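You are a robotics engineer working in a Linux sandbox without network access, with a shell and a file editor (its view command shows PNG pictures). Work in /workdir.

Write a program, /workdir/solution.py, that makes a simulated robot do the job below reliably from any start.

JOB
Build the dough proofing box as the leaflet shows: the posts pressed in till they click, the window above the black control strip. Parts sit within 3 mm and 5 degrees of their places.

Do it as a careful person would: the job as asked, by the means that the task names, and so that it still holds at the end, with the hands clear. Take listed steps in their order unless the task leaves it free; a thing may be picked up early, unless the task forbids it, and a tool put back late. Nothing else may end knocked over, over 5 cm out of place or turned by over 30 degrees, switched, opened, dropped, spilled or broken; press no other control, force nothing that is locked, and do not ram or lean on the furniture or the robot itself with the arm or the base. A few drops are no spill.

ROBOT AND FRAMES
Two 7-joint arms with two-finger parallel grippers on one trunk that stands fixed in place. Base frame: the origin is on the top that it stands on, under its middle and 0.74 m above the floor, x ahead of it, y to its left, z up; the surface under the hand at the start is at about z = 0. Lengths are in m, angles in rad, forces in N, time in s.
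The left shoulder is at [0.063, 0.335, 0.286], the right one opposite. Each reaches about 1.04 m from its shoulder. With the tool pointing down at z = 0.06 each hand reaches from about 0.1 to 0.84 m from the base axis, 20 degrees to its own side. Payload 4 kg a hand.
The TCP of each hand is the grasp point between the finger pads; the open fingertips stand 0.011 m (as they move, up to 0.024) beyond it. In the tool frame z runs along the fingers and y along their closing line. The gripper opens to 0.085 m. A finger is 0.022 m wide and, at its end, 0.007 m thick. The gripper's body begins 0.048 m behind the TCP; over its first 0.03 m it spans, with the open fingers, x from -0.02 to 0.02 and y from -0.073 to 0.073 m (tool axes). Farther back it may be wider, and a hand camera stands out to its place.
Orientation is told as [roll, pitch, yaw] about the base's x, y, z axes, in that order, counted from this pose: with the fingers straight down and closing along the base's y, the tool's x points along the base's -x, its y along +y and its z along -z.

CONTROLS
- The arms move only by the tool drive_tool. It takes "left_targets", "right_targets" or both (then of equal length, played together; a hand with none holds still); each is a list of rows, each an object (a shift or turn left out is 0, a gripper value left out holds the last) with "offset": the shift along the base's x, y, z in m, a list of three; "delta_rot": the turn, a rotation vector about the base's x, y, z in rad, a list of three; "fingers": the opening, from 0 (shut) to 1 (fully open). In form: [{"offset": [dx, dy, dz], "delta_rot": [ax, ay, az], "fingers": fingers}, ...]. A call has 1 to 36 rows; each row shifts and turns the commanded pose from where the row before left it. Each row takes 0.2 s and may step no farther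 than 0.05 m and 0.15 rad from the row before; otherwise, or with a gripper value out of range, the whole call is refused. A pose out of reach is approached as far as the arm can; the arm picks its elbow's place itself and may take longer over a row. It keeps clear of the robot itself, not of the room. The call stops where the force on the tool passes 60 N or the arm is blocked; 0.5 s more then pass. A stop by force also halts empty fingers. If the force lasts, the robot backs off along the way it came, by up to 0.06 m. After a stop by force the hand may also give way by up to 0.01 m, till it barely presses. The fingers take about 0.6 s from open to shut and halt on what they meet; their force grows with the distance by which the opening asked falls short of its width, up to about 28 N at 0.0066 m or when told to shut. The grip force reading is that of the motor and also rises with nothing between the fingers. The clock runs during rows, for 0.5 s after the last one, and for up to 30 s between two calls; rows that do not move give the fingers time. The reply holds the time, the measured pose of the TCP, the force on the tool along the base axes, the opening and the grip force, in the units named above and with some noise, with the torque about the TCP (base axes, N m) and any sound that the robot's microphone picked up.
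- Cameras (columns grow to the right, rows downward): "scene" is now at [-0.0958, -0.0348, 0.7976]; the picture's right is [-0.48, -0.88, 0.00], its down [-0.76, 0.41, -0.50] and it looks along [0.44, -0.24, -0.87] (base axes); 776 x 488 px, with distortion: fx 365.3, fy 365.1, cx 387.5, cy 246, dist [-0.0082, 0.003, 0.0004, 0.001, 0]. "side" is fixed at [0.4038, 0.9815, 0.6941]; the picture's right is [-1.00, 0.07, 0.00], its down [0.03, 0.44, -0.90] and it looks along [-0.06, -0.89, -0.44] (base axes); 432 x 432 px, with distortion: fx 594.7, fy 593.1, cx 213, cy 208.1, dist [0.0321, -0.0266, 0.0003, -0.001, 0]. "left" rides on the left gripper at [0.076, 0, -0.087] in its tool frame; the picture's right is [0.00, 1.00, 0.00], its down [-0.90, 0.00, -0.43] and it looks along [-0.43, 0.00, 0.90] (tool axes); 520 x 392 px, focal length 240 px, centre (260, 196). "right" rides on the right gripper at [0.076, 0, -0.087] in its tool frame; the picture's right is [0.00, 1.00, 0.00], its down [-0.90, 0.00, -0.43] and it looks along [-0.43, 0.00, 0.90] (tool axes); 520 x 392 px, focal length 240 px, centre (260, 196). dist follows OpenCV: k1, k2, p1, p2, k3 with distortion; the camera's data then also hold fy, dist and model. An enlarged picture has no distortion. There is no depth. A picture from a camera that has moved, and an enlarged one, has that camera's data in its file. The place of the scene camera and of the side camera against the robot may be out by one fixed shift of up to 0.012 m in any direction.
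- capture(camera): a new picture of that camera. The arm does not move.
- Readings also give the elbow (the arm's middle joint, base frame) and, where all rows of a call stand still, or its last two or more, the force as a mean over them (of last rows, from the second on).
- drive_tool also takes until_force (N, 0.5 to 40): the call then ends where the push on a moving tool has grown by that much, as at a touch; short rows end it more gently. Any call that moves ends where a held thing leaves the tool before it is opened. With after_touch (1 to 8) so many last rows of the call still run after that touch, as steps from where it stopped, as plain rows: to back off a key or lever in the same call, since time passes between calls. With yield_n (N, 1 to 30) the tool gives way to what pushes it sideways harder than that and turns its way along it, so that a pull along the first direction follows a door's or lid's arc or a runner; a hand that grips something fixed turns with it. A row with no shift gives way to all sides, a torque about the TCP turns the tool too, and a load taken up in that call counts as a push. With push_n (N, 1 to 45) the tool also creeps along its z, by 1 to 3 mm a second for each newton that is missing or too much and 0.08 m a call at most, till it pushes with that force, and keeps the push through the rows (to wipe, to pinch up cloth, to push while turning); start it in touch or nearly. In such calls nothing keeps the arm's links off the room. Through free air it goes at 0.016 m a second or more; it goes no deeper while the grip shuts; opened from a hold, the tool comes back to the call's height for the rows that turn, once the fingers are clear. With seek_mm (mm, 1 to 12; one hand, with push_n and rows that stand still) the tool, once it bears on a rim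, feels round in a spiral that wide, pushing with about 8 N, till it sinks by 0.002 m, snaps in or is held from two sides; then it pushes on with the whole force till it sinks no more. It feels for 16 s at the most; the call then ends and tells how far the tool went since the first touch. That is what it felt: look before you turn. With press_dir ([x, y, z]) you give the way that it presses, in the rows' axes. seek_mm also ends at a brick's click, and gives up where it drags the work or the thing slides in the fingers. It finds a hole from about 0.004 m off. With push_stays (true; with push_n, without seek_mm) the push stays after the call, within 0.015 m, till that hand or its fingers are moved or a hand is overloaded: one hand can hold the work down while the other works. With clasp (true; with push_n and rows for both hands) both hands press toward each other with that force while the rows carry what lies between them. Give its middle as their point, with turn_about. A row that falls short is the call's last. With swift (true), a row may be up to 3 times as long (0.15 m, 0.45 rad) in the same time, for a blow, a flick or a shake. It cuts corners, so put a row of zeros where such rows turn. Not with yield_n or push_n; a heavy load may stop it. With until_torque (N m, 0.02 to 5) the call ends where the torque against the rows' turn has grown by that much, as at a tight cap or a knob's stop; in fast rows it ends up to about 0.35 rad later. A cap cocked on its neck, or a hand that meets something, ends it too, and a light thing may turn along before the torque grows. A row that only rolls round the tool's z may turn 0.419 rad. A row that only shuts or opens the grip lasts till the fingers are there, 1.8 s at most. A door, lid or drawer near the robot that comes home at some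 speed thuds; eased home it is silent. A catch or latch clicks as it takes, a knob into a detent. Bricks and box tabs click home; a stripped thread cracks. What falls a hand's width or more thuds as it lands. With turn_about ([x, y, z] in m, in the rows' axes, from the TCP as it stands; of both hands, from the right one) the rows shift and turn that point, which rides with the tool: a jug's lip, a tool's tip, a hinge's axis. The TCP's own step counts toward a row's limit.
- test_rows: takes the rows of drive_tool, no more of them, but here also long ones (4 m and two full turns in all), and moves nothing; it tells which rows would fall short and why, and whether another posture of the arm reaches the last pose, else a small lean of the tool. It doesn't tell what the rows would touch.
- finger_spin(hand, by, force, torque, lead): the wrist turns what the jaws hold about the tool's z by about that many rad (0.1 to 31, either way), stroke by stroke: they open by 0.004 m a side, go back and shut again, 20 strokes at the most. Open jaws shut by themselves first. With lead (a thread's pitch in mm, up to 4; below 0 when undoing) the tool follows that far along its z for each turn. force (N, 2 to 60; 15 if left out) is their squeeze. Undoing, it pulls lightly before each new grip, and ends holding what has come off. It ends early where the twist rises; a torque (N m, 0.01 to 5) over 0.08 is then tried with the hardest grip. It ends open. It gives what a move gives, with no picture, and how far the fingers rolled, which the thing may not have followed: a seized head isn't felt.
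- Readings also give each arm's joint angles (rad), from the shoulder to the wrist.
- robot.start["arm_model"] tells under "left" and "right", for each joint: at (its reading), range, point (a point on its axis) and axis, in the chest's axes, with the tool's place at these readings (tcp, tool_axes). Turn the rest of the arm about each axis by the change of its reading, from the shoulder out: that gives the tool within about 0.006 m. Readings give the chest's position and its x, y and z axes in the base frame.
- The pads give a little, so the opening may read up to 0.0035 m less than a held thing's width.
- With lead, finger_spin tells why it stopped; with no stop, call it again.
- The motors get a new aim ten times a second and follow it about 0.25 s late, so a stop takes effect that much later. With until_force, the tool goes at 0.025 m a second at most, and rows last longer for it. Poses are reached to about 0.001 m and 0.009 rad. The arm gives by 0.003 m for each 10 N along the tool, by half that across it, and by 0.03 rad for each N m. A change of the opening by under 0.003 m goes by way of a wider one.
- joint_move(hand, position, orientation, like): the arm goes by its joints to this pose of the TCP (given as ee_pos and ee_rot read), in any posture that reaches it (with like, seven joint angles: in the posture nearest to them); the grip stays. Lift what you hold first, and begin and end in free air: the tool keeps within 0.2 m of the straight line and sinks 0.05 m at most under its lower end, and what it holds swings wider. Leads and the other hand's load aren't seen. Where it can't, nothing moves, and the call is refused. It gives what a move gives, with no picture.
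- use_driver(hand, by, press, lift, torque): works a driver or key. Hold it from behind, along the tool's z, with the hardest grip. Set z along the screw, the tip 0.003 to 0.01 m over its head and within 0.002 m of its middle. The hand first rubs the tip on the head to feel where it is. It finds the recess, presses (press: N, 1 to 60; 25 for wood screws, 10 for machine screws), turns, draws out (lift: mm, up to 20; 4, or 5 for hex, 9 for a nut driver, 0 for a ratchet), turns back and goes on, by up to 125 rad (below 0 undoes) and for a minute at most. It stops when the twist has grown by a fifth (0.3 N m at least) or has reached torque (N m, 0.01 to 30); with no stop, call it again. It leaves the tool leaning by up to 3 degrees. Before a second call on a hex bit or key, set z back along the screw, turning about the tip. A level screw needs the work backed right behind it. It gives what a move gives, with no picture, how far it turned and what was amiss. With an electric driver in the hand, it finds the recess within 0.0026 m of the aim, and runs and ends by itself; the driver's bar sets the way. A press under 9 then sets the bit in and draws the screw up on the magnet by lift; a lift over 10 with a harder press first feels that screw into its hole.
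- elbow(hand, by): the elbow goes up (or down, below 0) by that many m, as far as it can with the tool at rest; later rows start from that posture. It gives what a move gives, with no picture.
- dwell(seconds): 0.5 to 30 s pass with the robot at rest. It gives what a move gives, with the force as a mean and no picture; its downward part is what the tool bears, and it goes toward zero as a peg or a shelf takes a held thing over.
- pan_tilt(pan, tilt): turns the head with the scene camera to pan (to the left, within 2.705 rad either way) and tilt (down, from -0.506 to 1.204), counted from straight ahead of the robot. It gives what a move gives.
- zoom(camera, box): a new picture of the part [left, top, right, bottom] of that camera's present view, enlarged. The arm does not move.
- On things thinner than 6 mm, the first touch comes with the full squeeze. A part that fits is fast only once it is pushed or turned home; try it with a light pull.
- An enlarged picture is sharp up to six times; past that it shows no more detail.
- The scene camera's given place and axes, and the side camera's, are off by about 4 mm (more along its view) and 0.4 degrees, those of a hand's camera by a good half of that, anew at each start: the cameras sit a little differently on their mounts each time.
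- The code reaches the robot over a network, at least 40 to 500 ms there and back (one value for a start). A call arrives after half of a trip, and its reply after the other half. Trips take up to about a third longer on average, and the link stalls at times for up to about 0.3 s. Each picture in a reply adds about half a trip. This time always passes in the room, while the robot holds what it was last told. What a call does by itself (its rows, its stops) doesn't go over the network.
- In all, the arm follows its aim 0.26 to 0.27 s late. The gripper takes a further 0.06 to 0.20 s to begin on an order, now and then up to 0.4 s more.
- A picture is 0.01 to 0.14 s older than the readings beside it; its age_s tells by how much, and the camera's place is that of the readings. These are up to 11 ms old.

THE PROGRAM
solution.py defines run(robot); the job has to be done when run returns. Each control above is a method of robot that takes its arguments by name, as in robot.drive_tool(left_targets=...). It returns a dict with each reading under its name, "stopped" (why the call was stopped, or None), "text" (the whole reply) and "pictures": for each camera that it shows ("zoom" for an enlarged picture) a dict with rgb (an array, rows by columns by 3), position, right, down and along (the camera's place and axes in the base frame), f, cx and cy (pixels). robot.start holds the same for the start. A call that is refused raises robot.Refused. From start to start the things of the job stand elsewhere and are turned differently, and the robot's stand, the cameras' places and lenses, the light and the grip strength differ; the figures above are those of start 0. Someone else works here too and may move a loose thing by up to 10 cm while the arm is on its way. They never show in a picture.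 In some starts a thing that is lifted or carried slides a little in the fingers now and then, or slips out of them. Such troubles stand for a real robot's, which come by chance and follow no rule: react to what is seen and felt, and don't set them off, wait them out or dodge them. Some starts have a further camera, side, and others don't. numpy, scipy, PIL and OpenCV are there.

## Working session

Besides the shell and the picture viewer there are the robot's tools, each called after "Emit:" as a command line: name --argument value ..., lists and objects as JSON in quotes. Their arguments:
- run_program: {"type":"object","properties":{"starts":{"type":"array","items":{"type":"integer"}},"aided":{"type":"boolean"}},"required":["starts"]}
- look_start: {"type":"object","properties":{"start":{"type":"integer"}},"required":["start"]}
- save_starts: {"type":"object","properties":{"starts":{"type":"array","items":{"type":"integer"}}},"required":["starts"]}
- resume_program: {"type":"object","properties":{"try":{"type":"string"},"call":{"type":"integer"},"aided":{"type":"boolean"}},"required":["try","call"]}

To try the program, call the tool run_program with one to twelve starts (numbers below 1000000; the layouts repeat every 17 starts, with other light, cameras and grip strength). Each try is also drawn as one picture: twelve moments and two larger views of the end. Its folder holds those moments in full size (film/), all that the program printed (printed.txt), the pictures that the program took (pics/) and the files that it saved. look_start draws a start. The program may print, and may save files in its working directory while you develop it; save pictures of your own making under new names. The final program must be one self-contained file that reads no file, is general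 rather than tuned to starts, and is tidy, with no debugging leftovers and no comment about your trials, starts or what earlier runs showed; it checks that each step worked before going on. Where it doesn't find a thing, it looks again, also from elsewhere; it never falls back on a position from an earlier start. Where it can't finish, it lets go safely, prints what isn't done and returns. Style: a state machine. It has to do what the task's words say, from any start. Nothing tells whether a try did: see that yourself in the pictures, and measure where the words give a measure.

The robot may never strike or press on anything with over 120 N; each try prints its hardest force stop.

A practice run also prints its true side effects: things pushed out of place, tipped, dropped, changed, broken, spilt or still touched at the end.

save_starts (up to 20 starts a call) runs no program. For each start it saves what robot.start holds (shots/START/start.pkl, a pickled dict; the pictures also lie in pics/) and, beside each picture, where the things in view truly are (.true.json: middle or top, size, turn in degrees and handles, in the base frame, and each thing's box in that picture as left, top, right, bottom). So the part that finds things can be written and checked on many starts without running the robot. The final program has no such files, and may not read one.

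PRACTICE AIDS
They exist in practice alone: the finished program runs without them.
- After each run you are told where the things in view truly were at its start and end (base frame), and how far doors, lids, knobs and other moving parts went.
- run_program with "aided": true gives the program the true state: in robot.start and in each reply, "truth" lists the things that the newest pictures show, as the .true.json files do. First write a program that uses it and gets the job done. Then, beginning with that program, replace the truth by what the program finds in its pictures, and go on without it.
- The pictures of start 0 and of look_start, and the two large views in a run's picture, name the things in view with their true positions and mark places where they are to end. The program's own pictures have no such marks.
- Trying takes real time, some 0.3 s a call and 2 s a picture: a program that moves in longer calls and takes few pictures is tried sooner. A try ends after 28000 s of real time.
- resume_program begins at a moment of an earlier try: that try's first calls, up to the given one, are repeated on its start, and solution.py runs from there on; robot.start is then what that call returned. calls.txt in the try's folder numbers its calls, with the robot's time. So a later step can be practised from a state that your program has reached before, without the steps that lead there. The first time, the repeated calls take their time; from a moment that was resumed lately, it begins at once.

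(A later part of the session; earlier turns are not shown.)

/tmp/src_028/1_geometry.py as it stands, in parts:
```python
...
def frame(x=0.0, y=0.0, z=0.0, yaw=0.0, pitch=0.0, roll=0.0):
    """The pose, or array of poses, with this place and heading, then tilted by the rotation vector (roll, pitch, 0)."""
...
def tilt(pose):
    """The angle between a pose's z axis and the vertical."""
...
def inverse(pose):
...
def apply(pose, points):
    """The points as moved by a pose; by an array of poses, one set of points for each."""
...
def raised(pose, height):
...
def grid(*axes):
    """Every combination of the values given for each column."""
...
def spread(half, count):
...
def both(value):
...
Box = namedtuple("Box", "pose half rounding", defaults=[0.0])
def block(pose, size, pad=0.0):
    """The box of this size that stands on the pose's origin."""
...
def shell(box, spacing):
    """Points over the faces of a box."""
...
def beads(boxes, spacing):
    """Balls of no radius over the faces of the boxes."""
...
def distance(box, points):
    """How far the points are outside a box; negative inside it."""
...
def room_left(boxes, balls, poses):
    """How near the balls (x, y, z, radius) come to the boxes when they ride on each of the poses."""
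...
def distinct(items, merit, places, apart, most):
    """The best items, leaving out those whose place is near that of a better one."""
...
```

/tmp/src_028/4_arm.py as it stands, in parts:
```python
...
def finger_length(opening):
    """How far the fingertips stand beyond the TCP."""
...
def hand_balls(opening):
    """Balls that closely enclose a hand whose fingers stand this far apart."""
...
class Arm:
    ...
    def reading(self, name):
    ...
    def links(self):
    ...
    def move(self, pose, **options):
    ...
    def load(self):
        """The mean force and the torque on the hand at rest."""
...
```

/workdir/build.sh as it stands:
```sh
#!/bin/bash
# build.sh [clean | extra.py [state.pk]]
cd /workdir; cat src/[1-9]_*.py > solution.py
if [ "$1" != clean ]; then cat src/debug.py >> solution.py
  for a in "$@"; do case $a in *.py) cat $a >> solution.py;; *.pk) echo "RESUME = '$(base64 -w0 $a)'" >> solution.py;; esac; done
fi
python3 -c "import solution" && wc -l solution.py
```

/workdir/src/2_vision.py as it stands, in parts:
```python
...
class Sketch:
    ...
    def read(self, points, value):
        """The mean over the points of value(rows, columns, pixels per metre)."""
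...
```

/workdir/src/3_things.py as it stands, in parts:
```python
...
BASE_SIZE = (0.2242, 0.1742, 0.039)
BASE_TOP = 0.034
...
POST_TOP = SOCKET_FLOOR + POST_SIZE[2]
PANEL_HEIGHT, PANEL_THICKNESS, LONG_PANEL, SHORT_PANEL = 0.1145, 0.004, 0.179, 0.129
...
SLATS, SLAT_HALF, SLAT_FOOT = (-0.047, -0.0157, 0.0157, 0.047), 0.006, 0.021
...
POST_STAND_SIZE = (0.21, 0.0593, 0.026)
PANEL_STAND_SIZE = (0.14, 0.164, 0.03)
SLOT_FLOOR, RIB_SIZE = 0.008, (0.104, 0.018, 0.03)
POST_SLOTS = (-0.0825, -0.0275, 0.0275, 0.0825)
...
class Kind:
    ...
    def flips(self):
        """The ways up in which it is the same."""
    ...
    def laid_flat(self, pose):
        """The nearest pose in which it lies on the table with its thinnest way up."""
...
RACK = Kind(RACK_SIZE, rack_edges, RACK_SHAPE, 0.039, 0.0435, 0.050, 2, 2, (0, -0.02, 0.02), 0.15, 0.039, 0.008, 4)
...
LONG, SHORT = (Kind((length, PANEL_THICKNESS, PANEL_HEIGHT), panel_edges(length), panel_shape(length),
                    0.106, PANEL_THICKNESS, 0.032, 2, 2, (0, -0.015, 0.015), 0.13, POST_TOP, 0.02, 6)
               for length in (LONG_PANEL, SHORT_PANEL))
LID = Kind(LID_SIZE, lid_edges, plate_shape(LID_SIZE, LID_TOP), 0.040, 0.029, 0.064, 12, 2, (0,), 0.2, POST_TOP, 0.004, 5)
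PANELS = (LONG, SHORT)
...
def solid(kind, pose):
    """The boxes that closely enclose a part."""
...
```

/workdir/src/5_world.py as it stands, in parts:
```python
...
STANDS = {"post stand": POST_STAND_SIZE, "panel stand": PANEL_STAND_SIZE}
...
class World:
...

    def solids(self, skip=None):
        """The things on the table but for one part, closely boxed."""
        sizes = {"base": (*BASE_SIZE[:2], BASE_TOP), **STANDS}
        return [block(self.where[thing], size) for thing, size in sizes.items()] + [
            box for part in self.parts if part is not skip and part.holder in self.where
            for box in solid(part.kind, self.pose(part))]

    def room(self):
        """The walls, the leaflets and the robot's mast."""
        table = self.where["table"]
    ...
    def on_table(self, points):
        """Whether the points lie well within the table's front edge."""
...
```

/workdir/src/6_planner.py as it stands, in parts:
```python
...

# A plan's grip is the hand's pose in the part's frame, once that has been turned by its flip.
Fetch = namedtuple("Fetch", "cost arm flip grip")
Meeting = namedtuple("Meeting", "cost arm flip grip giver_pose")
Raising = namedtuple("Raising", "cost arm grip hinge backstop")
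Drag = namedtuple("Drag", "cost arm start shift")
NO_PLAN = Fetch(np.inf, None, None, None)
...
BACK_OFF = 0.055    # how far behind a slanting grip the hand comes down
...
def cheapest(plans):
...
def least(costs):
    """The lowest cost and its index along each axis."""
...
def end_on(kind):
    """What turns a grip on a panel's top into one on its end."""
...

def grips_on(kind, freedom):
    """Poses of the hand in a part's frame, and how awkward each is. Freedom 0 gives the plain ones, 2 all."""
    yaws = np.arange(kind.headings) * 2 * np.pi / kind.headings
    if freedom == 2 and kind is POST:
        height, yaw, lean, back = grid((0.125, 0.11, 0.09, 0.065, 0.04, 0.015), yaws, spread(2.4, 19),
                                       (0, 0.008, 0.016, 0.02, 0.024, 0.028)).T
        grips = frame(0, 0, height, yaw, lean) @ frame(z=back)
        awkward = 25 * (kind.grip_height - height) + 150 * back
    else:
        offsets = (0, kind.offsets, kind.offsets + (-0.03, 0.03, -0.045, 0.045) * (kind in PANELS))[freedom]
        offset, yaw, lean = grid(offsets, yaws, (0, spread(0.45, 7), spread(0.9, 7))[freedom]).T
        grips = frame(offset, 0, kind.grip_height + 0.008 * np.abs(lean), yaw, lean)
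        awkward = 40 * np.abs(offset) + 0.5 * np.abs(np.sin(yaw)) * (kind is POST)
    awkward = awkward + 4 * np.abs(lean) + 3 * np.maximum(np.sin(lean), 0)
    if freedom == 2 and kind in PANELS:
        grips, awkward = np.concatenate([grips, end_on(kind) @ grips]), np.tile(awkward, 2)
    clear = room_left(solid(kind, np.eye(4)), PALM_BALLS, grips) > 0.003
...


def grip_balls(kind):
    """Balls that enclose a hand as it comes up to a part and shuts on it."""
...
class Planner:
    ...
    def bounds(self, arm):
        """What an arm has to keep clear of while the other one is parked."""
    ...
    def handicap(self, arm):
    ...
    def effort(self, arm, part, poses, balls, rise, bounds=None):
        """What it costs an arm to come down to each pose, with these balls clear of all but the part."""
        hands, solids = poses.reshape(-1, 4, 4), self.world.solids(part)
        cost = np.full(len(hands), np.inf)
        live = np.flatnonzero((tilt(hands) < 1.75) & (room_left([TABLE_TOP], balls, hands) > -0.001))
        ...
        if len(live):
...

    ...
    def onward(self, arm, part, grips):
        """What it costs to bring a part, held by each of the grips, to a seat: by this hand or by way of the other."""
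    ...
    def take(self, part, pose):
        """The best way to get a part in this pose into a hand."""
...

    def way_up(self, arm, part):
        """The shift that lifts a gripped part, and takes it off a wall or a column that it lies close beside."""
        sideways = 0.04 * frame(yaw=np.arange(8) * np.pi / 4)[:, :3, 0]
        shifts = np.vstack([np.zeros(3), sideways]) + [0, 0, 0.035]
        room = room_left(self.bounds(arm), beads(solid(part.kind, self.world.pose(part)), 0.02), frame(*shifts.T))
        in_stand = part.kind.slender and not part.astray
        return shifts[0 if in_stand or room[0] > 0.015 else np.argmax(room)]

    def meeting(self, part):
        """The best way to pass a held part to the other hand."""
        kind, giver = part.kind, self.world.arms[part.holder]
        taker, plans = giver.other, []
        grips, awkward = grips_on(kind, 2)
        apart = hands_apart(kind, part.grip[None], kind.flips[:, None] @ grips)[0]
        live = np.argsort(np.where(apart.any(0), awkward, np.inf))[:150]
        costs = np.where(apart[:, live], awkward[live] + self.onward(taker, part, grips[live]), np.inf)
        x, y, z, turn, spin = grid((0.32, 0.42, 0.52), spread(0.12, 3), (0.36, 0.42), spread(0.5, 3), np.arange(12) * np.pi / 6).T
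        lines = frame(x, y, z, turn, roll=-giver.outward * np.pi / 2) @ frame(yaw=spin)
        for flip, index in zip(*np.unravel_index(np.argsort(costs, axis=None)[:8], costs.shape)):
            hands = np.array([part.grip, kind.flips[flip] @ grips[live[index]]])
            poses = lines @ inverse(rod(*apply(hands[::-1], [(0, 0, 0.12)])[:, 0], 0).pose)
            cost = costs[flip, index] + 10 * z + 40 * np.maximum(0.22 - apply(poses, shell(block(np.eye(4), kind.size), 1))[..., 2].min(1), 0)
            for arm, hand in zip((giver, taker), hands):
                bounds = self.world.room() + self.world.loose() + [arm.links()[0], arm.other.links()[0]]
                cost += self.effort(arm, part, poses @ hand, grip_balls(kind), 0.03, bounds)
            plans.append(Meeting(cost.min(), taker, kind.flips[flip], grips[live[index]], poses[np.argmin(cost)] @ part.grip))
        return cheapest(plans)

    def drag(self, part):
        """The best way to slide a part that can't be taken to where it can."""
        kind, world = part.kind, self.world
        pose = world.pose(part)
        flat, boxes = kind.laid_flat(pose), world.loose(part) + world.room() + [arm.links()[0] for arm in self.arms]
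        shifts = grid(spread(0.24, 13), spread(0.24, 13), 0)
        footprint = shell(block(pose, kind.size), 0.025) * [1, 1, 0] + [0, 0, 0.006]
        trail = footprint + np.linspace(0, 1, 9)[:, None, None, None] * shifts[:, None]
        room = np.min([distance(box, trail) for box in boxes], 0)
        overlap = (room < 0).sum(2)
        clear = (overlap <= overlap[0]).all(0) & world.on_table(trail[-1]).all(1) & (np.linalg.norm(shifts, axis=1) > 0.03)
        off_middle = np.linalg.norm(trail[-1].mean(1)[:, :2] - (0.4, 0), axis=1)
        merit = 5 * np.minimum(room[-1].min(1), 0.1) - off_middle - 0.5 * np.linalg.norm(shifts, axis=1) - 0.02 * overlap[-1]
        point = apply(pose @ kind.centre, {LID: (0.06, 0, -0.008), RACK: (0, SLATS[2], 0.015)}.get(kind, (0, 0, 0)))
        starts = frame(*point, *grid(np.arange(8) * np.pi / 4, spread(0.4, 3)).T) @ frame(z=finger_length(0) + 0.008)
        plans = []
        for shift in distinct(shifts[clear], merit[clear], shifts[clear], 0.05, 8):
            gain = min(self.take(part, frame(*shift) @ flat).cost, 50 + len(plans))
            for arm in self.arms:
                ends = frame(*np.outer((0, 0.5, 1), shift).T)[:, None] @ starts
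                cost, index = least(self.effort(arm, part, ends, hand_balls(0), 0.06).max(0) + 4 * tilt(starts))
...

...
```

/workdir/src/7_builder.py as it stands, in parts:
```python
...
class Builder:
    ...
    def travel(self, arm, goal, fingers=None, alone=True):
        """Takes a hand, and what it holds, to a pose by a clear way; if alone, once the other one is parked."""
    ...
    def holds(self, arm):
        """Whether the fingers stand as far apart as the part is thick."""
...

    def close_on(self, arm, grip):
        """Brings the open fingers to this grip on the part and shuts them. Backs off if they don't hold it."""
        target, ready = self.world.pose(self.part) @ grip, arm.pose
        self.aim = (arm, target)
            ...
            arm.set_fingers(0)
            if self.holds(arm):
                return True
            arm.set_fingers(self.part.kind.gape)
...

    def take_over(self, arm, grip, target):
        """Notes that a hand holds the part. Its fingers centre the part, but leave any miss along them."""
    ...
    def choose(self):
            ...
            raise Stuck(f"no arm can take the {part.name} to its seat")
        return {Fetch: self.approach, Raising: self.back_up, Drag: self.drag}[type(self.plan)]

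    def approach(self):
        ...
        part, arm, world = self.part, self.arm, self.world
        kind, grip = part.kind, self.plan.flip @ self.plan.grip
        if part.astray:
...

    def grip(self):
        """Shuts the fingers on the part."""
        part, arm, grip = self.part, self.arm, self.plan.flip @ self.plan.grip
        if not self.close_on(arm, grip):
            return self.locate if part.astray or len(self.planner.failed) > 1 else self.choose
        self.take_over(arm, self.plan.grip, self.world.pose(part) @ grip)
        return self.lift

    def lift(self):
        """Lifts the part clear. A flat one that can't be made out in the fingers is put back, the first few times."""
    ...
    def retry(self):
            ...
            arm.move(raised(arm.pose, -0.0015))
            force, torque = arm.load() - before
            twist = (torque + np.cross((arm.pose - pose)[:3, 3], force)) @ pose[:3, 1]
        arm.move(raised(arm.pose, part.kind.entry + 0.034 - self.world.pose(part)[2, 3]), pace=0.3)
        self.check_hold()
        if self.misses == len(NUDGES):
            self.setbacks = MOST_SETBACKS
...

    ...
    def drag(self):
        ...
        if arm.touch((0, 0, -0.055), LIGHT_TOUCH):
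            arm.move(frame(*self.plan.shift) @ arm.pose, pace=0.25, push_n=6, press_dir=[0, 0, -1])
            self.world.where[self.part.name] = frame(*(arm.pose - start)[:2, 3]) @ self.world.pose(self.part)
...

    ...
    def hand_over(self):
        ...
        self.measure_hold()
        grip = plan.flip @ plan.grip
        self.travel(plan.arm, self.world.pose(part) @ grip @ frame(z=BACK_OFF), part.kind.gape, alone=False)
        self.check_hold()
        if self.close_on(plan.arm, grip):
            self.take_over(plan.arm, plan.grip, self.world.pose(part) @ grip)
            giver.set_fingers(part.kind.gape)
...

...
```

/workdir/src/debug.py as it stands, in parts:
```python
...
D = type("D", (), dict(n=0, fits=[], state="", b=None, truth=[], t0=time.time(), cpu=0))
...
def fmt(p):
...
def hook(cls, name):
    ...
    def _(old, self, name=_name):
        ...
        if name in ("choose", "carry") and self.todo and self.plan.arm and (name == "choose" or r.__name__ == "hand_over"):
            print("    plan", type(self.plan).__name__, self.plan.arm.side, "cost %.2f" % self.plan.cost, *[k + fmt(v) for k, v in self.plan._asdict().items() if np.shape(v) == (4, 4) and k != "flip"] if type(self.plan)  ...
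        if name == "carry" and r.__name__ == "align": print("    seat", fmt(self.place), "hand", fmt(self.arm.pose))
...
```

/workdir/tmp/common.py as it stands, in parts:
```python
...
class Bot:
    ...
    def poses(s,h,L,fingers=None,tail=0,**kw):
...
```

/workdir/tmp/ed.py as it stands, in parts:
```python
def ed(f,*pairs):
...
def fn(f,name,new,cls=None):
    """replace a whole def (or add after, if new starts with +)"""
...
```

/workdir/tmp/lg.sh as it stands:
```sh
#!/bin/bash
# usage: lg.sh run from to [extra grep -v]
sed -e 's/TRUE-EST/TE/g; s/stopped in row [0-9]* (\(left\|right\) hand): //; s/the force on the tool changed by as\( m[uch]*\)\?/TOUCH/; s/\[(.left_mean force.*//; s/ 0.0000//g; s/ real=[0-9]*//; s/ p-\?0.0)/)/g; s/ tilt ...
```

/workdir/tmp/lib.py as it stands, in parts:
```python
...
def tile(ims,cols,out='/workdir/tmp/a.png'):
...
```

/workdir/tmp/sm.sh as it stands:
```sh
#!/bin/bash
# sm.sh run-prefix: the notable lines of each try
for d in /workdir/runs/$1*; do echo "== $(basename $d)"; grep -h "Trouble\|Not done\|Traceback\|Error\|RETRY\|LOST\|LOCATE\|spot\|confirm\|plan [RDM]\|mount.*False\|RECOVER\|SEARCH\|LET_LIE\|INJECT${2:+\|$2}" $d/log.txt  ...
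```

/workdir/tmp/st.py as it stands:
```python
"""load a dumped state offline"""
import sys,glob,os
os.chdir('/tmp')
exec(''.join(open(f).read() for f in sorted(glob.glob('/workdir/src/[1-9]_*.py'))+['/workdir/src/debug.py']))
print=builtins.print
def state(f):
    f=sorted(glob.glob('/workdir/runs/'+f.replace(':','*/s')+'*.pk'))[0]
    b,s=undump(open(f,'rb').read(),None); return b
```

```bash
cd /workdir; cp -r src /tmp/src_030; cat > /tmp/e.py <<'E'
exec(open('/workdir/tmp/ed.py').read())
ed('3_things.py',
 'SLOT_FLOOR, RIB_SIZE = 0.008, (0.104, 0.018, 0.03)', 'SLOT_FLOOR, RIB_SIZE, RIBS_SIZE = 0.008, (0.104, 0.018, 0.03), (0.104, 0.144, 0.03)',
 '0.13, POST_TOP, 0.02, 6)', '0.13, POST_TOP, 0.033, 6)')
fn('5_world.py','solids','''
    def solids(self, skip=None):
        """The things on the table but for one part, closely boxed."""
        sizes = [("base", (*BASE_SIZE[:2], BASE_TOP)), ("post stand", POST_STAND_SIZE),
                 ("panel stand", (*PANEL_STAND_SIZE[:2], SLOT_FLOOR)), ("panel stand", RIBS_SIZE)]
        return [block(self.where[thing], size) for thing, size in sizes] + [
            box for part in self.parts if part is not skip and part.holder in self.where
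            for box in solid(part.kind, self.pose(part))]
''')
fn('5_world.py','loose','''
    def unknown(self):
        """The box in which anything may stand: beyond the stands, or all over the table till they are found."""
        known = all(stand in self.where for stand in STANDS)
        edge_y = max(self.where[stand][1, 3] for stand in STANDS) + 0.15 if known else -2
        return Box(frame(0, edge_y + 2), np.array([2, 2, 0.18 if known else 0.28]))

    def loose(self):
        """All that lies on the table, roughly boxed."""
        return [box for thing in self.where for box in self.boxes(thing)] + [self.unknown()]
''')
ed('6_planner.py',
'''# A plan's grip is the hand's pose in the part's frame, once that has been turned by its flip.
Fetch = namedtuple("Fetch", "cost arm flip grip")
Meeting = namedtuple("Meeting", "cost arm flip grip giver_pose")
''','''# Poses of the hand in the part's frame: reach as the fingers shut, grip once they hold it (and it is turned upright).
Fetch = namedtuple("Fetch", "cost arm reach grip")
Scoop = namedtuple("Scoop", "cost arm reach grip")
Meeting = namedtuple("Meeting", "cost arm reach grip giver_pose")
''',
'self.world.solids(part)\n        cost = np.full','self.world.solids(part) + [self.world.unknown()]\n        cost = np.full',
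'kind.flips[flip], grips[live[index]], poses[np.argmin(cost)] @ part.grip))','hands[1], grips[live[index]], poses[np.argmin(cost)] @ part.grip))',
)
fn('6_planner.py','grips_on','''+
def scoops_on(kind):
    """Grips on a panel that begin askew, with one finger slipped under its edge: reaches, grips and awkwardness."""
    depth, roll, offset, yaw, lean = grid((0.02, 0.028), (-0.8, -0.55, -0.3, 0.3, 0.55, 0.8), spread(0.045, 7),
                                          (0, np.pi), spread(0.35, 3)).T
    grips = frame(offset, 0, finger_length(0) - depth, yaw, lean)
    reaches = frame(z=PANEL_HEIGHT, roll=roll) @ frame(y=-0.011 * np.sign(roll)) @ grips
    awkward = 13 + 40 * np.abs(offset) + 6 * np.abs(lean) + 3 * np.abs(roll) - 300 * depth
    clear = room_left(solid(kind, np.eye(4)), hand_balls(kind.gape), reaches) > 0.001
    edges = np.array([np.eye(4), end_on(kind)])[:, None]
    return *[(edges @ poses[clear]).reshape(-1, 4, 4) for poses in (reaches, raised(grips, PANEL_HEIGHT))], np.tile(awkward[clear], 2)
''')
fn('6_planner.py','fetch','''
    def picks(self, plan, part, pose, reaches, grips, awkward):
        """For each arm, the best of these grips on a part in this pose, as a plan of the given type."""
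        kind, reaches = part.kind, part.kind.flips[:, None] @ reaches
        for arm in self.arms:
            efforts = self.effort(arm, part, pose @ reaches, grip_balls(kind), kind.rise)
            live = np.isfinite(efforts).any(0)
            if live.any():
                cost, flip, index = least(efforts[:, live] + awkward[live] + self.onward(arm, part, grips[live]))
                yield plan(cost + self.handicap(arm), arm, reaches[flip, live][index], grips[live][index])

    def fetch(self, part, pose):
        """The best way to grip a part in this pose. Where a plain grip does well, no other is tried."""
        best = NO_PLAN
        for freedom, enough in enumerate((3.5, 12, 6)):
            grips, awkward = grips_on(part.kind, freedom)
            best = cheapest([best, *self.picks(Fetch, part, pose, grips, grips, awkward)])
            if best.cost < enough:
                return best
        if part.kind in PANELS and part.holder == part.name:
            return cheapest([best, *self.picks(Scoop, part, pose, *scoops_on(part.kind))])
        return best
''')
fn('6_planner.py','way_up','''
    def way_up(self, arm, part):
        """The shift that lifts a gripped part, and takes it off a wall or a column that it lies close beside."""
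        sideways = 0.04 * frame(yaw=np.arange(8) * np.pi / 4)[:, :3, 0]
        shifts = np.vstack([np.zeros(3), sideways]) + [0, 0, 0.035]
        room = room_left(self.bounds(arm), beads(solid(part.kind, self.world.pose(part)), 0.02), frame(*shifts.T))
        in_stand = part.kind.slender and not part.astray
        return shifts[0 if in_stand or room[0] > 0.015 else np.argmax(room)]

    def slides(self, part):
        """The shifts by which a part can slide over the table without shoving anything, and the room where each ends."""
        world = self.world
        shifts = grid(spread(0.3, 25), spread(0.3, 25), 0)
        points = shell(block(world.pose(part), part.kind.size), 0.025)
        footprint = points * [1, 1, 0] + [0, 0, 0.004]
        shifts = shifts[world.on_table(footprint + shifts[:, None]).all(1)]
        boxes = world.solids(part) + world.room() + [world.unknown()] + [arm.links()[0] for arm in self.arms]
        for box in boxes:
            moving = points if distance(box, footprint).min() < -0.003 else footprint
            gaps = distance(box, moving + np.linspace(0, 1, 13)[:, None, None, None] * shifts[:, None]).min(2)
            shifts = shifts[(gaps > np.minimum(gaps[0], 0.004) - 0.0015).all(0)]
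        return shifts, np.min([distance(box, footprint + shifts[:, None]).min(1) for box in boxes], 0)
''')
fn('6_planner.py','drag','''
    def drag(self, part):
        """The best way to slide a part that can't be taken to where it can, or else toward the open middle."""
        kind, pose = part.kind, self.world.pose(part)
        shifts, room = self.slides(part)
        length = np.linalg.norm(shifts, axis=1)
        merit = 5 * np.minimum(room, 0.07) - np.linalg.norm(((pose @ kind.centre)[:3, 3] + shifts)[:, :2] - (0.4, 0), axis=1)
        point = apply(pose @ kind.centre, {LID: (0.06, 0, -0.008), RACK: (0, SLATS[2], 0.015)}.get(kind, (0, 0, 0)))
        starts = frame(*point, *grid(np.arange(8) * np.pi / 4, spread(0.4, 3)).T) @ frame(z=finger_length(0) + 0.008)
        plans = []
        for index in distinct(np.arange(len(shifts)), merit - 0.3 * length, shifts, 0.06, 10):
            rest = self.take(part, frame(*shifts[index]) @ kind.laid_flat(pose)).cost if room[index] > 0.005 else np.inf
            if np.isinf(rest) and merit[index] > merit[np.argmin(length)] + 0.02:
                rest = 70 - 20 * merit[index]
            for arm in self.arms if np.isfinite(rest) else ():
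                ends = frame(*np.outer((0, 0.5, 1), shifts[index]).T)[:, None] @ starts
                cost, start = least(self.effort(arm, part, ends, hand_balls(0), 0.06).max(0) + 4 * tilt(starts))
                plans.append(Drag(8 + cost + rest + 10 * length[index], arm, starts[start], shifts[index]))
        return cheapest(plans)
''')
ed('7_builder.py',
 'return {Fetch: self.approach, Raising','return {Fetch: self.approach, Scoop: self.scoop, Raising',
 'kind, grip = part.kind, self.plan.flip @ self.plan.grip','kind, grip = part.kind, self.plan.reach',
 '''        grip = plan.flip @ plan.grip
        self.travel(plan.arm, self.world.pose(part) @ grip @ frame''','''        self.travel(plan.arm, self.world.pose(part) @ plan.reach @ frame''',
 '''self.close_on(plan.arm, grip):
            self.take_over(plan.arm, plan.grip, self.world.pose(part) @ grip)''','''self.close_on(plan.arm, plan.reach):
            self.take_over(plan.arm, plan.grip, self.world.pose(part) @ plan.reach)''',
 'pace=0.25, push_n=6,','pace=0.12, push_n=4,',
 '''    def close_on(self, arm, grip):
        """Brings the open fingers to this grip on the part and shuts them. Backs off if they don't hold it."""
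        target, ready = self.world.pose(self.part) @ grip, arm.pose''','''    def close_on(self, arm, reach, askew=False):
        """Brings the open fingers around the part and shuts them. Backs off if they don't hold it."""
        target, ready = self.world.pose(self.part) @ reach, arm.pose''',
 '''            if self.holds(arm):
                return True''','''            if self.holds(arm) or askew and PANEL_THICKNESS < arm.reading("opening") < 0.025:
                return True''',
 '''            force, torque = arm.load() - before
            twist = (torque + np.cross((arm.pose - pose)[:3, 3], force)) @ pose[:3, 1]
''','''            force, torque = arm.load() - before
            twist = (torque + np.cross((arm.pose - pose)[:3, 3], force)) @ pose[:3, 1]
            if pose[2, 3] > POST_TOP:
                part.offset = inverse(arm.pose) @ raised(self.world.pose(part), POST_TOP - pose[2, 3])
''')
fn('7_builder.py','grip','''
    def grip(self):
        """Shuts the fingers on the part."""
        part, arm = self.part, self.arm
        if not self.close_on(arm, self.plan.reach):
            return self.locate if part.astray or len(self.planner.failed) > 1 else self.choose
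        self.take_over(arm, self.plan.grip, self.world.pose(part) @ self.plan.reach)
        return self.lift
''')
fn('7_builder.py','drag','''+
    def scoop(self):
        """Shuts the fingers askew on a panel's raised edge, and lifts that edge till the panel lies along them."""
        part, arm, reach = self.part, self.arm, self.plan.reach
        lying = self.world.pose(part)
        self.travel(arm, lying @ reach @ frame(z=BACK_OFF), part.kind.gape)
        if not self.close_on(arm, reach, askew=True):
            return self.locate
        self.take_over(arm, self.plan.grip, lying @ reach)
        sag = ((lying - self.world.pose(part)) @ part.kind.centre)[:3, 3]
        arm.move(frame(*2 * sag) @ arm.pose, pace=0.15)
        return self.lift
''')
E
python3 /tmp/e.py; grep -n "loose(" src/*.py | cut -c1-140; cat > /tmp/t.py <<'E'
exec(open('/workdir/tmp/st.py').read())
Fetch=Fetch
for f in sys.argv[1:]:
    b=state(f); p=b.part; w=b.world; b.planner.failed=[]; pose=w.pose(p); t=time.time(); pl=b.planner.take(p,pose)
    print(f,p.name,fmt(pose@p.kind.centre),type(pl).__name__,'%.1f'%pl.cost,pl.arm and pl.arm.side,(fmt(pl.reach),'tilt %.0f'%np.degrees(tilt(pose@pl.reach))) if pl.arm and hasattr(pl,'reach') else '','%.1fs'%(time.time()-t))
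    t=time.time(); d=b.planner.drag(p); print('    drag %.1f'%d.cost,getattr(d,'shift',''),'%.1fs'%(time.time()-t))
E
python3 /tmp/t.py 030_start64:356 030_start64:396 030_start66:372 030_start66:409 030_start67:345 030_start67:383 030_start67:421 030_start63:480
```

```text
src/3_things.py:324:    def loose(name, kind, height):
src/3_things.py:333:    return [loose("pan", PAN, BASE_TOP), loose("rack", RACK, BASE_TOP),
src/3_things.py:339:            loose("lid", LID, LID_SEAT)]
src/5_world.py:99:    def loose(self):
src/5_world.py:222:    def fit_loose(self, part, views, pose, reaches):
src/5_world.py:248:        fits = [self.fit_loose(part, views, pose, (0.006, 0.003, 0.0015)) for pose in (*poses, *sunk)]
src/5_world.py:261:            pose = self.fit_loose(part, views, pose, (0.004, 0.002)).pose
src/5_world.py:263:        result = self.fit_loose(part, views, pose, (0.004, 0.002, 0.001))
src/5_world.py:266:            self.set_loose(part, result.pose)
src/5_world.py:269:    def set_loose(self, part, pose):
src/6_planner.py:262:                bounds = self.world.room() + self.world.loose() + [arm.links()[0], arm.other.links()[0]]
src/6_planner.py:289:        room = np.min([distance(box, places[:, :3]) for box in self.world.loose() + self.bounds(arm)], 0)
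src/7_builder.py:69:        loose = world.loose() + [TABLE_TOP]
src/7_builder.py:386:        self.world.set_loose(self.part, self.world.pose(self.part))
src/7_builder.py:394:        world.set_loose(part, last)
src/7_builder.py:519:        self.world.set_loose(part, self.world.pose(part))
030_start64:356 side panel 2 (0.3028 0.2475 0.0316 y95.2 p-0.0 r-91) Scoop 10.3 left ('(-0.0150 -0.0105 0.0051 y-180.0 p0.0 r-134)', 'tilt 44') 0.6s
    drag 81.0 [-0.1   -0.225  0.   ] 3.5s
030_start64:396 side panel 2 (0.4137 0.1106 0.0197 y68.8 p-25.6 r-87) Scoop 11.9 right ('(0.0150 -0.0105 0.1094 y0.0 p-0.0 r46)', 'tilt 47') 0.4s
    drag inf  0.2s
030_start66:372 side panel 2 (0.3553 0.1837 0.0316 y-55.8 p-0.9 r-89) Scoop 14.2 left ('(0.0450 -0.0105 0.1094 y0.0 p-0.0 r46)', 'tilt 43') 0.5s
    drag 20.5 [-0.3   -0.025  0.   ] 5.9s
030_start66:409 side panel 2 (0.4185 0.0579 0.0202 y-93.2 p8.5 r104) Scoop 13.6 left ('(0.0150 0.0105 0.0051 y45.4 p41.4 r-124)', 'tilt 33') 0.5s
    drag inf  0.2s
030_start67:345 side panel 2 (0.4073 0.1344 0.0278 y-105.2 p-0.3 r-90) Scoop 22.7 left ('(0.0594 -0.0105 0.0273 y134.2 p-90.0)', 'tilt 44') 0.5s
    drag 36.5 [ 0.05 -0.25  0.  ] 3.0s
030_start67:383 side panel 2 (0.3680 0.1747 0.0236 y79.5 p8.4 r-108) Scoop 21.6 left ('(-0.0594 -0.0105 0.0572 y45.8 p-90.0)', 'tilt 43') 0.4s
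    drag inf  0.7s
030_start67:421 side panel 2 (0.3261 0.1776 0.0063 y79.9 p6.9 r-90) Fetch inf None  0.1s
    drag inf  0.6s
030_start63:480 window (0.2964 -0.3026 0.0296 y-114.4 p24.4 r-93) Scoop 10.0 right ('(0.0000 -0.0105 0.1094 y180.0 p-0.0 r-46)', 'tilt 52') 0.6s
    drag inf  0.3s
```

```bash
cd /workdir; cat > tmp/plot.py <<'E'
def topview(b,pts=None,title='',extra=()):
    w=b.world; K=420; img=np.full((400,420,3),255,np.uint8); y0=w.where['base'][1,3]+0.55
    def P(p): p=np.atleast_2d(p); return np.round(np.column_stack([(y0-p[:,1])*K,(0.85-p[:,0])*K])).astype(int)
    def bx(B,c):
        q=P(apply(B.pose,grid(both(1),both(1),both(1))*B.half)); cv2.polylines(img,[cv2.convexHull(np.clip(q,-3000,3000))],True,c,1)
    for B in w.room()+[w.unknown()]+[a.links()[0] for a in b.arms.values()]: bx(B,(150,150,150))
    for B in w.solids(b.part): bx(B,(0,0,0))
    for B in solid(b.part.kind,w.pose(b.part)): bx(B,(0,0,255))
    for B in extra: bx(B,(255,0,0))
    if pts is not None:
        for q in P(pts): cv2.circle(img,tuple(q),1,(0,160,0),-1)
    cv2.putText(img,title,(3,14),0,0.45,(0,0,255),1); return img
def tiles(ims,cols=3):
    ims=ims+[ims[0]*0]*(-len(ims)%cols); cv2.imwrite('/workdir/tmp/a.png',np.vstack([np.hstack(ims[i:i+cols]) for i in range(0,len(ims),cols)]))
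E
cat > /tmp/t2.py <<'E'
exec(open('/workdir/tmp/st.py').read()); exec(open('/workdir/tmp/plot.py').read())
ims=[]
for f in sys.argv[1:]:
    b=state(f); p=b.part; c=(b.world.pose(p)@p.kind.centre)[:3,3]
    ims.append(topview(b,c+b.planner.slides(p)[0],f))
tiles(ims)
E
python3 /tmp/t2.py 030_start64:356 030_start64:396 030_start66:409 030_start67:383 030_start67:421 030_start63:480
```

```text
(no output)
```

View /workdir/tmp/a.png

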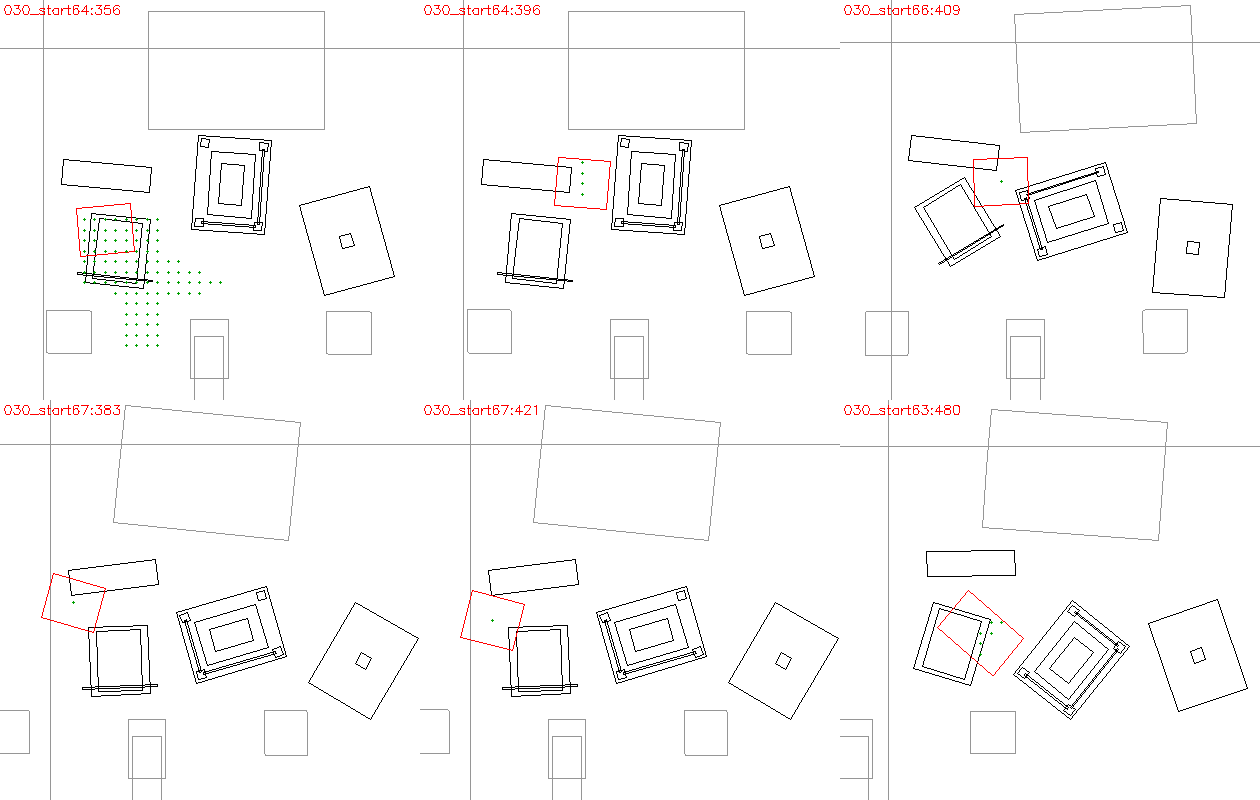

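```bash
cd /workdir; cat > /tmp/e.py <<'E'
exec(open('/workdir/tmp/ed.py').read())
ed('6_planner.py',
'''        points = shell(block(world.pose(part), part.kind.size), 0.025)
        footprint = points * [1, 1, 0] + [0, 0, 0.004]
''','''        points = shell(block(world.pose(part), part.kind.size), 0.014)
        footprint = points * [1, 1, 0] + [0, 0, 0.004]
''',
'np.linspace(0, 1, 13)[:, None, None, None] * shifts[:, None]).min(2)','np.linspace(0, 1, 9)[:, None, None, None] * shifts[:, None]).min(2)',
'np.minimum(gaps[0], 0.004) - 0.0015','np.minimum(gaps[0], 0.008) - 0.0015')
E
python3 /tmp/e.py; sed -i 's/ and k != "flip"\]/]/' src/debug.py; sed -i 's/plan \[RDM\]/plan [RDMS]/' tmp/sm.sh; ./build.sh runs/030_start64/s356_choose.pk; sed -n 355,358p runs/030_start64/calls.txt
```

```text
2477 solution.py
355 681.0 s dwell
356 681.1 s zoom
357 691.4 s drive_tool
358 693.8 s joint_move
```

Emit:
resume_program --try "030_start64" --call 356 --aided true

```text
start 64: the program ran to its end; ended at 852 s after 86 calls; force stops 0; side effects: none; picture: runs/031_start64/film.png
truly, at the start (base frame, m): proofer base middle [0.41, -0.054, 0.02], turned 176.0 degrees; water pan middle [0.18, -0.542, 0.008], turned 115.0 degrees; slatted rack middle [0.567, -0.409, 0.015], turned -92.0 degrees; proofer lid middle [0.287, -0.32, 0.019], turned -164.0 degrees; clear window panel middle [0.192, 0.223, 0.065], turned -96.0 degrees; short side panel middle [0.234, 0.219, 0.065], turned -96.0 degrees; short side panel middle [0.275, 0.215, 0.065], turned -96.0 degrees; long back panel middle [0.317, 0.21, 0.065], turned -96.0 degrees; corner post middle [0.438, 0.324, 0.076], turned -95.0 degrees; corner post middle [0.433, 0.27, 0.076], turned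 -95.0 degrees; corner post middle [0.428, 0.215, 0.076], turned -95.0 degrees; corner post middle [0.423, 0.16, 0.076], turned -95.0 degrees; post stand middle [0.431, 0.242, 0.013], turned -95.0 degrees; leaflet middle [0.647, -0.059, 0.133], turned -90.0 degrees; panel stand middle [0.255, 0.217, 0.015], turned -96.0 degrees; crank knob middle [0.469, 0.45, 0.021], turned 90.0 degrees
truly, at the end (base frame, m): proofer base middle [0.411, -0.054, 0.02], turned 176.0 degrees; water pan middle [0.41, -0.053, 0.042], turned 177.0 degrees; slatted rack middle [0.41, -0.053, 0.049], turned -4.0 degrees; proofer lid middle [0.412, -0.054, 0.16], turned 176.0 degrees; clear window panel middle [0.415, 0.016, 0.091], turned 176.0 degrees; short side panel middle [0.506, -0.06, 0.091], turned -94.0 degrees; short side panel middle [0.316, -0.046, 0.091], turned -94.0 degrees; long back panel middle [0.406, -0.123, 0.091], turned -4.0 degrees; corner post middle [0.51, 0.01, 0.082], turned 86.0 degrees; corner post middle [0.321, 0.023, 0.082], turned -94.0 degrees; corner post middle [0.501, -0.13, 0.082], turned -4.0 degrees; corner post middle [0.311, -0.117, 0.082], turned 85.0 degrees; cone burr middle [0.269, 0.63, 0.012], turned -90.0 degrees; grind spacer middle [0.269, 0.705, 0.005], turned -90.0 degrees; ring burr middle [0.279, 0.54, 0.01], turned -90.0 degrees; bearing bush middle [0.359, 0.685, 0.016], turned -90.0 degrees
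The proofing box is built.
```

```bash
cd /workdir; bash tmp/lg.sh 031_start64 356 385 "measure\|find"
```

```text
 plan Scoop left cost 10.29 reach(-0.0150 -0.0105 0.0051 y-180.0 p0.0 r-134) grip(0.0150 0.1185 y0.0) 
#356 t=681 SCOOP side panel 2
 #358 l (0.3562 0.2375 0.0449 y-85.0 p-0.0 r-44) F [0.2, -0.1, 0.3] T [0.01, 0.02, -0.03] op 0.032 
 #362 l (0.3559 0.2380 0.0446 y-84.5 p0.4 r-44) F [1.1, -0.7, 5.3] T [-0.01, 0.54, -0.05] op 0.0206 
#363 t=699 LIFT side panel 2
#364 t=701 CARRY side panel 2
 seat (-0.0950 0.0340 y90.0) hand (0.5059 -0.0747 0.3022 y-93.9 p0.1)
#365 t=706 ALIGN side panel 2
 #367 hold 0.00 nominal TE(0.4 0.4 -2.0 y-0.1) fit TE(-0.5 0.4 -0.5 y-0.1) p-0.1
 #369 l (0.5033 -0.0735 0.2754 y-93.9) F [0.5, -0.5, -0.9] T [-0.06, 0.0, -0.02] op 0.0037 
 #373 l (0.5046 -0.0747 0.2598 y-93.9 p-0.1) F [0.3, -1.1, -0.4] T [-0.02, 0.02, -0.03] op 0.0037 
 #374 l (0.5053 -0.0744 0.2312 y-93.9 p0.4) F [-1.8, 0.1, -1.1] T [-0.01, 0.02, 0.02] op 0.0037 
 #375 l (0.5051 -0.0745 0.2010 y-93.9) F [0.0, -0.1, -0.7] T [-0.04, 0.02, 0.02] op 0.0037 
 #376 l (0.5052 -0.0748 0.1711 y-93.9) F [-2.8, 0.4, 0.9] T [0.02, 0.07, 0.04] op 0.0037 
 #377 l (0.5051 -0.0746 0.1546 y-94.0 p0.3) F [-2.3, 4.8, 7.4] T [0.01, 0.11, 0.05] op 0.0037 
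 over seat 0.7 False
 #378 l (0.5050 -0.0745 0.1546 y-94.0 p0.2) F [0.7, 0.5, 0.1] T [0.05, -0.01, -0.03] op 0.0323 
#378 t=730 TAMP side panel 2
 #380 l (0.5062 -0.0751 0.1918 y-94.5 p0.2) F [0.3, -0.2, 0.4] T [0.0, 0.0, -0.03] op 0.0 
 #381 l (0.5061 -0.0741 0.1722 y-94.5 p0.2) F [-1.1, -0.2, 0.5] T [-0.01, 0.05, 0.03] op 0.0 TOUCH 
 tamp True -0.2
 placed side panel 2 TE(0.2 -0.2 -0.3 y-0.0) fit 0.29/79 [-0.1 -0.9 -0.4 44.6]
 plan Fetch right cost 0.82 reach(0.0000 0.1060 y180.0) grip(0.0000 0.1060 y180.0) 
#383 t=739 APPROACH window
```

```bash
cd /workdir; cat > tmp/inj2.py <<'E'

DROPS = None
@hook(Link, "call")
def _(old, self, control, **a):
    global DROPS, RNG
    if DROPS is None:
        RNG = np.random.default_rng(int(np.asarray(self.robot.start["pictures"]["scene"]["rgb"]).sum()) % 99991 if self.robot.start.get("pictures") else 1)
        DROPS = list(globals().get("WHAT", ["back panel", "side panel 1", "side panel 2", "window"]))
    b = D.b
    if control == "drive_tool" and D.state == "carry" and b.part.name in DROPS and b.arm.side + "_targets" in a:
        key = b.arm.side + "_targets"; rows = a[key]
        if len(rows) > 6:
            DROPS.remove(b.part.name); k = int(RNG.integers(3, min(len(rows) - 2, 22)))
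            print("INJECT", b.part.name, k, "of", len(rows))
            rows = [dict(r) for r in rows[:k + 4]]; rows[k]["fingers"] = min(1.0, b.part.kind.width / 0.085 + 0.35)
            old(self, control, **{key: rows + [{}]})
            r = old(self, control, **{key: [{"fingers": 0.0}]}); r["stopped"] = "injected"
            return r
    return old(self, control, **a)
E
./build.sh tmp/inj2.py
```

```text
2495 solution.py
```

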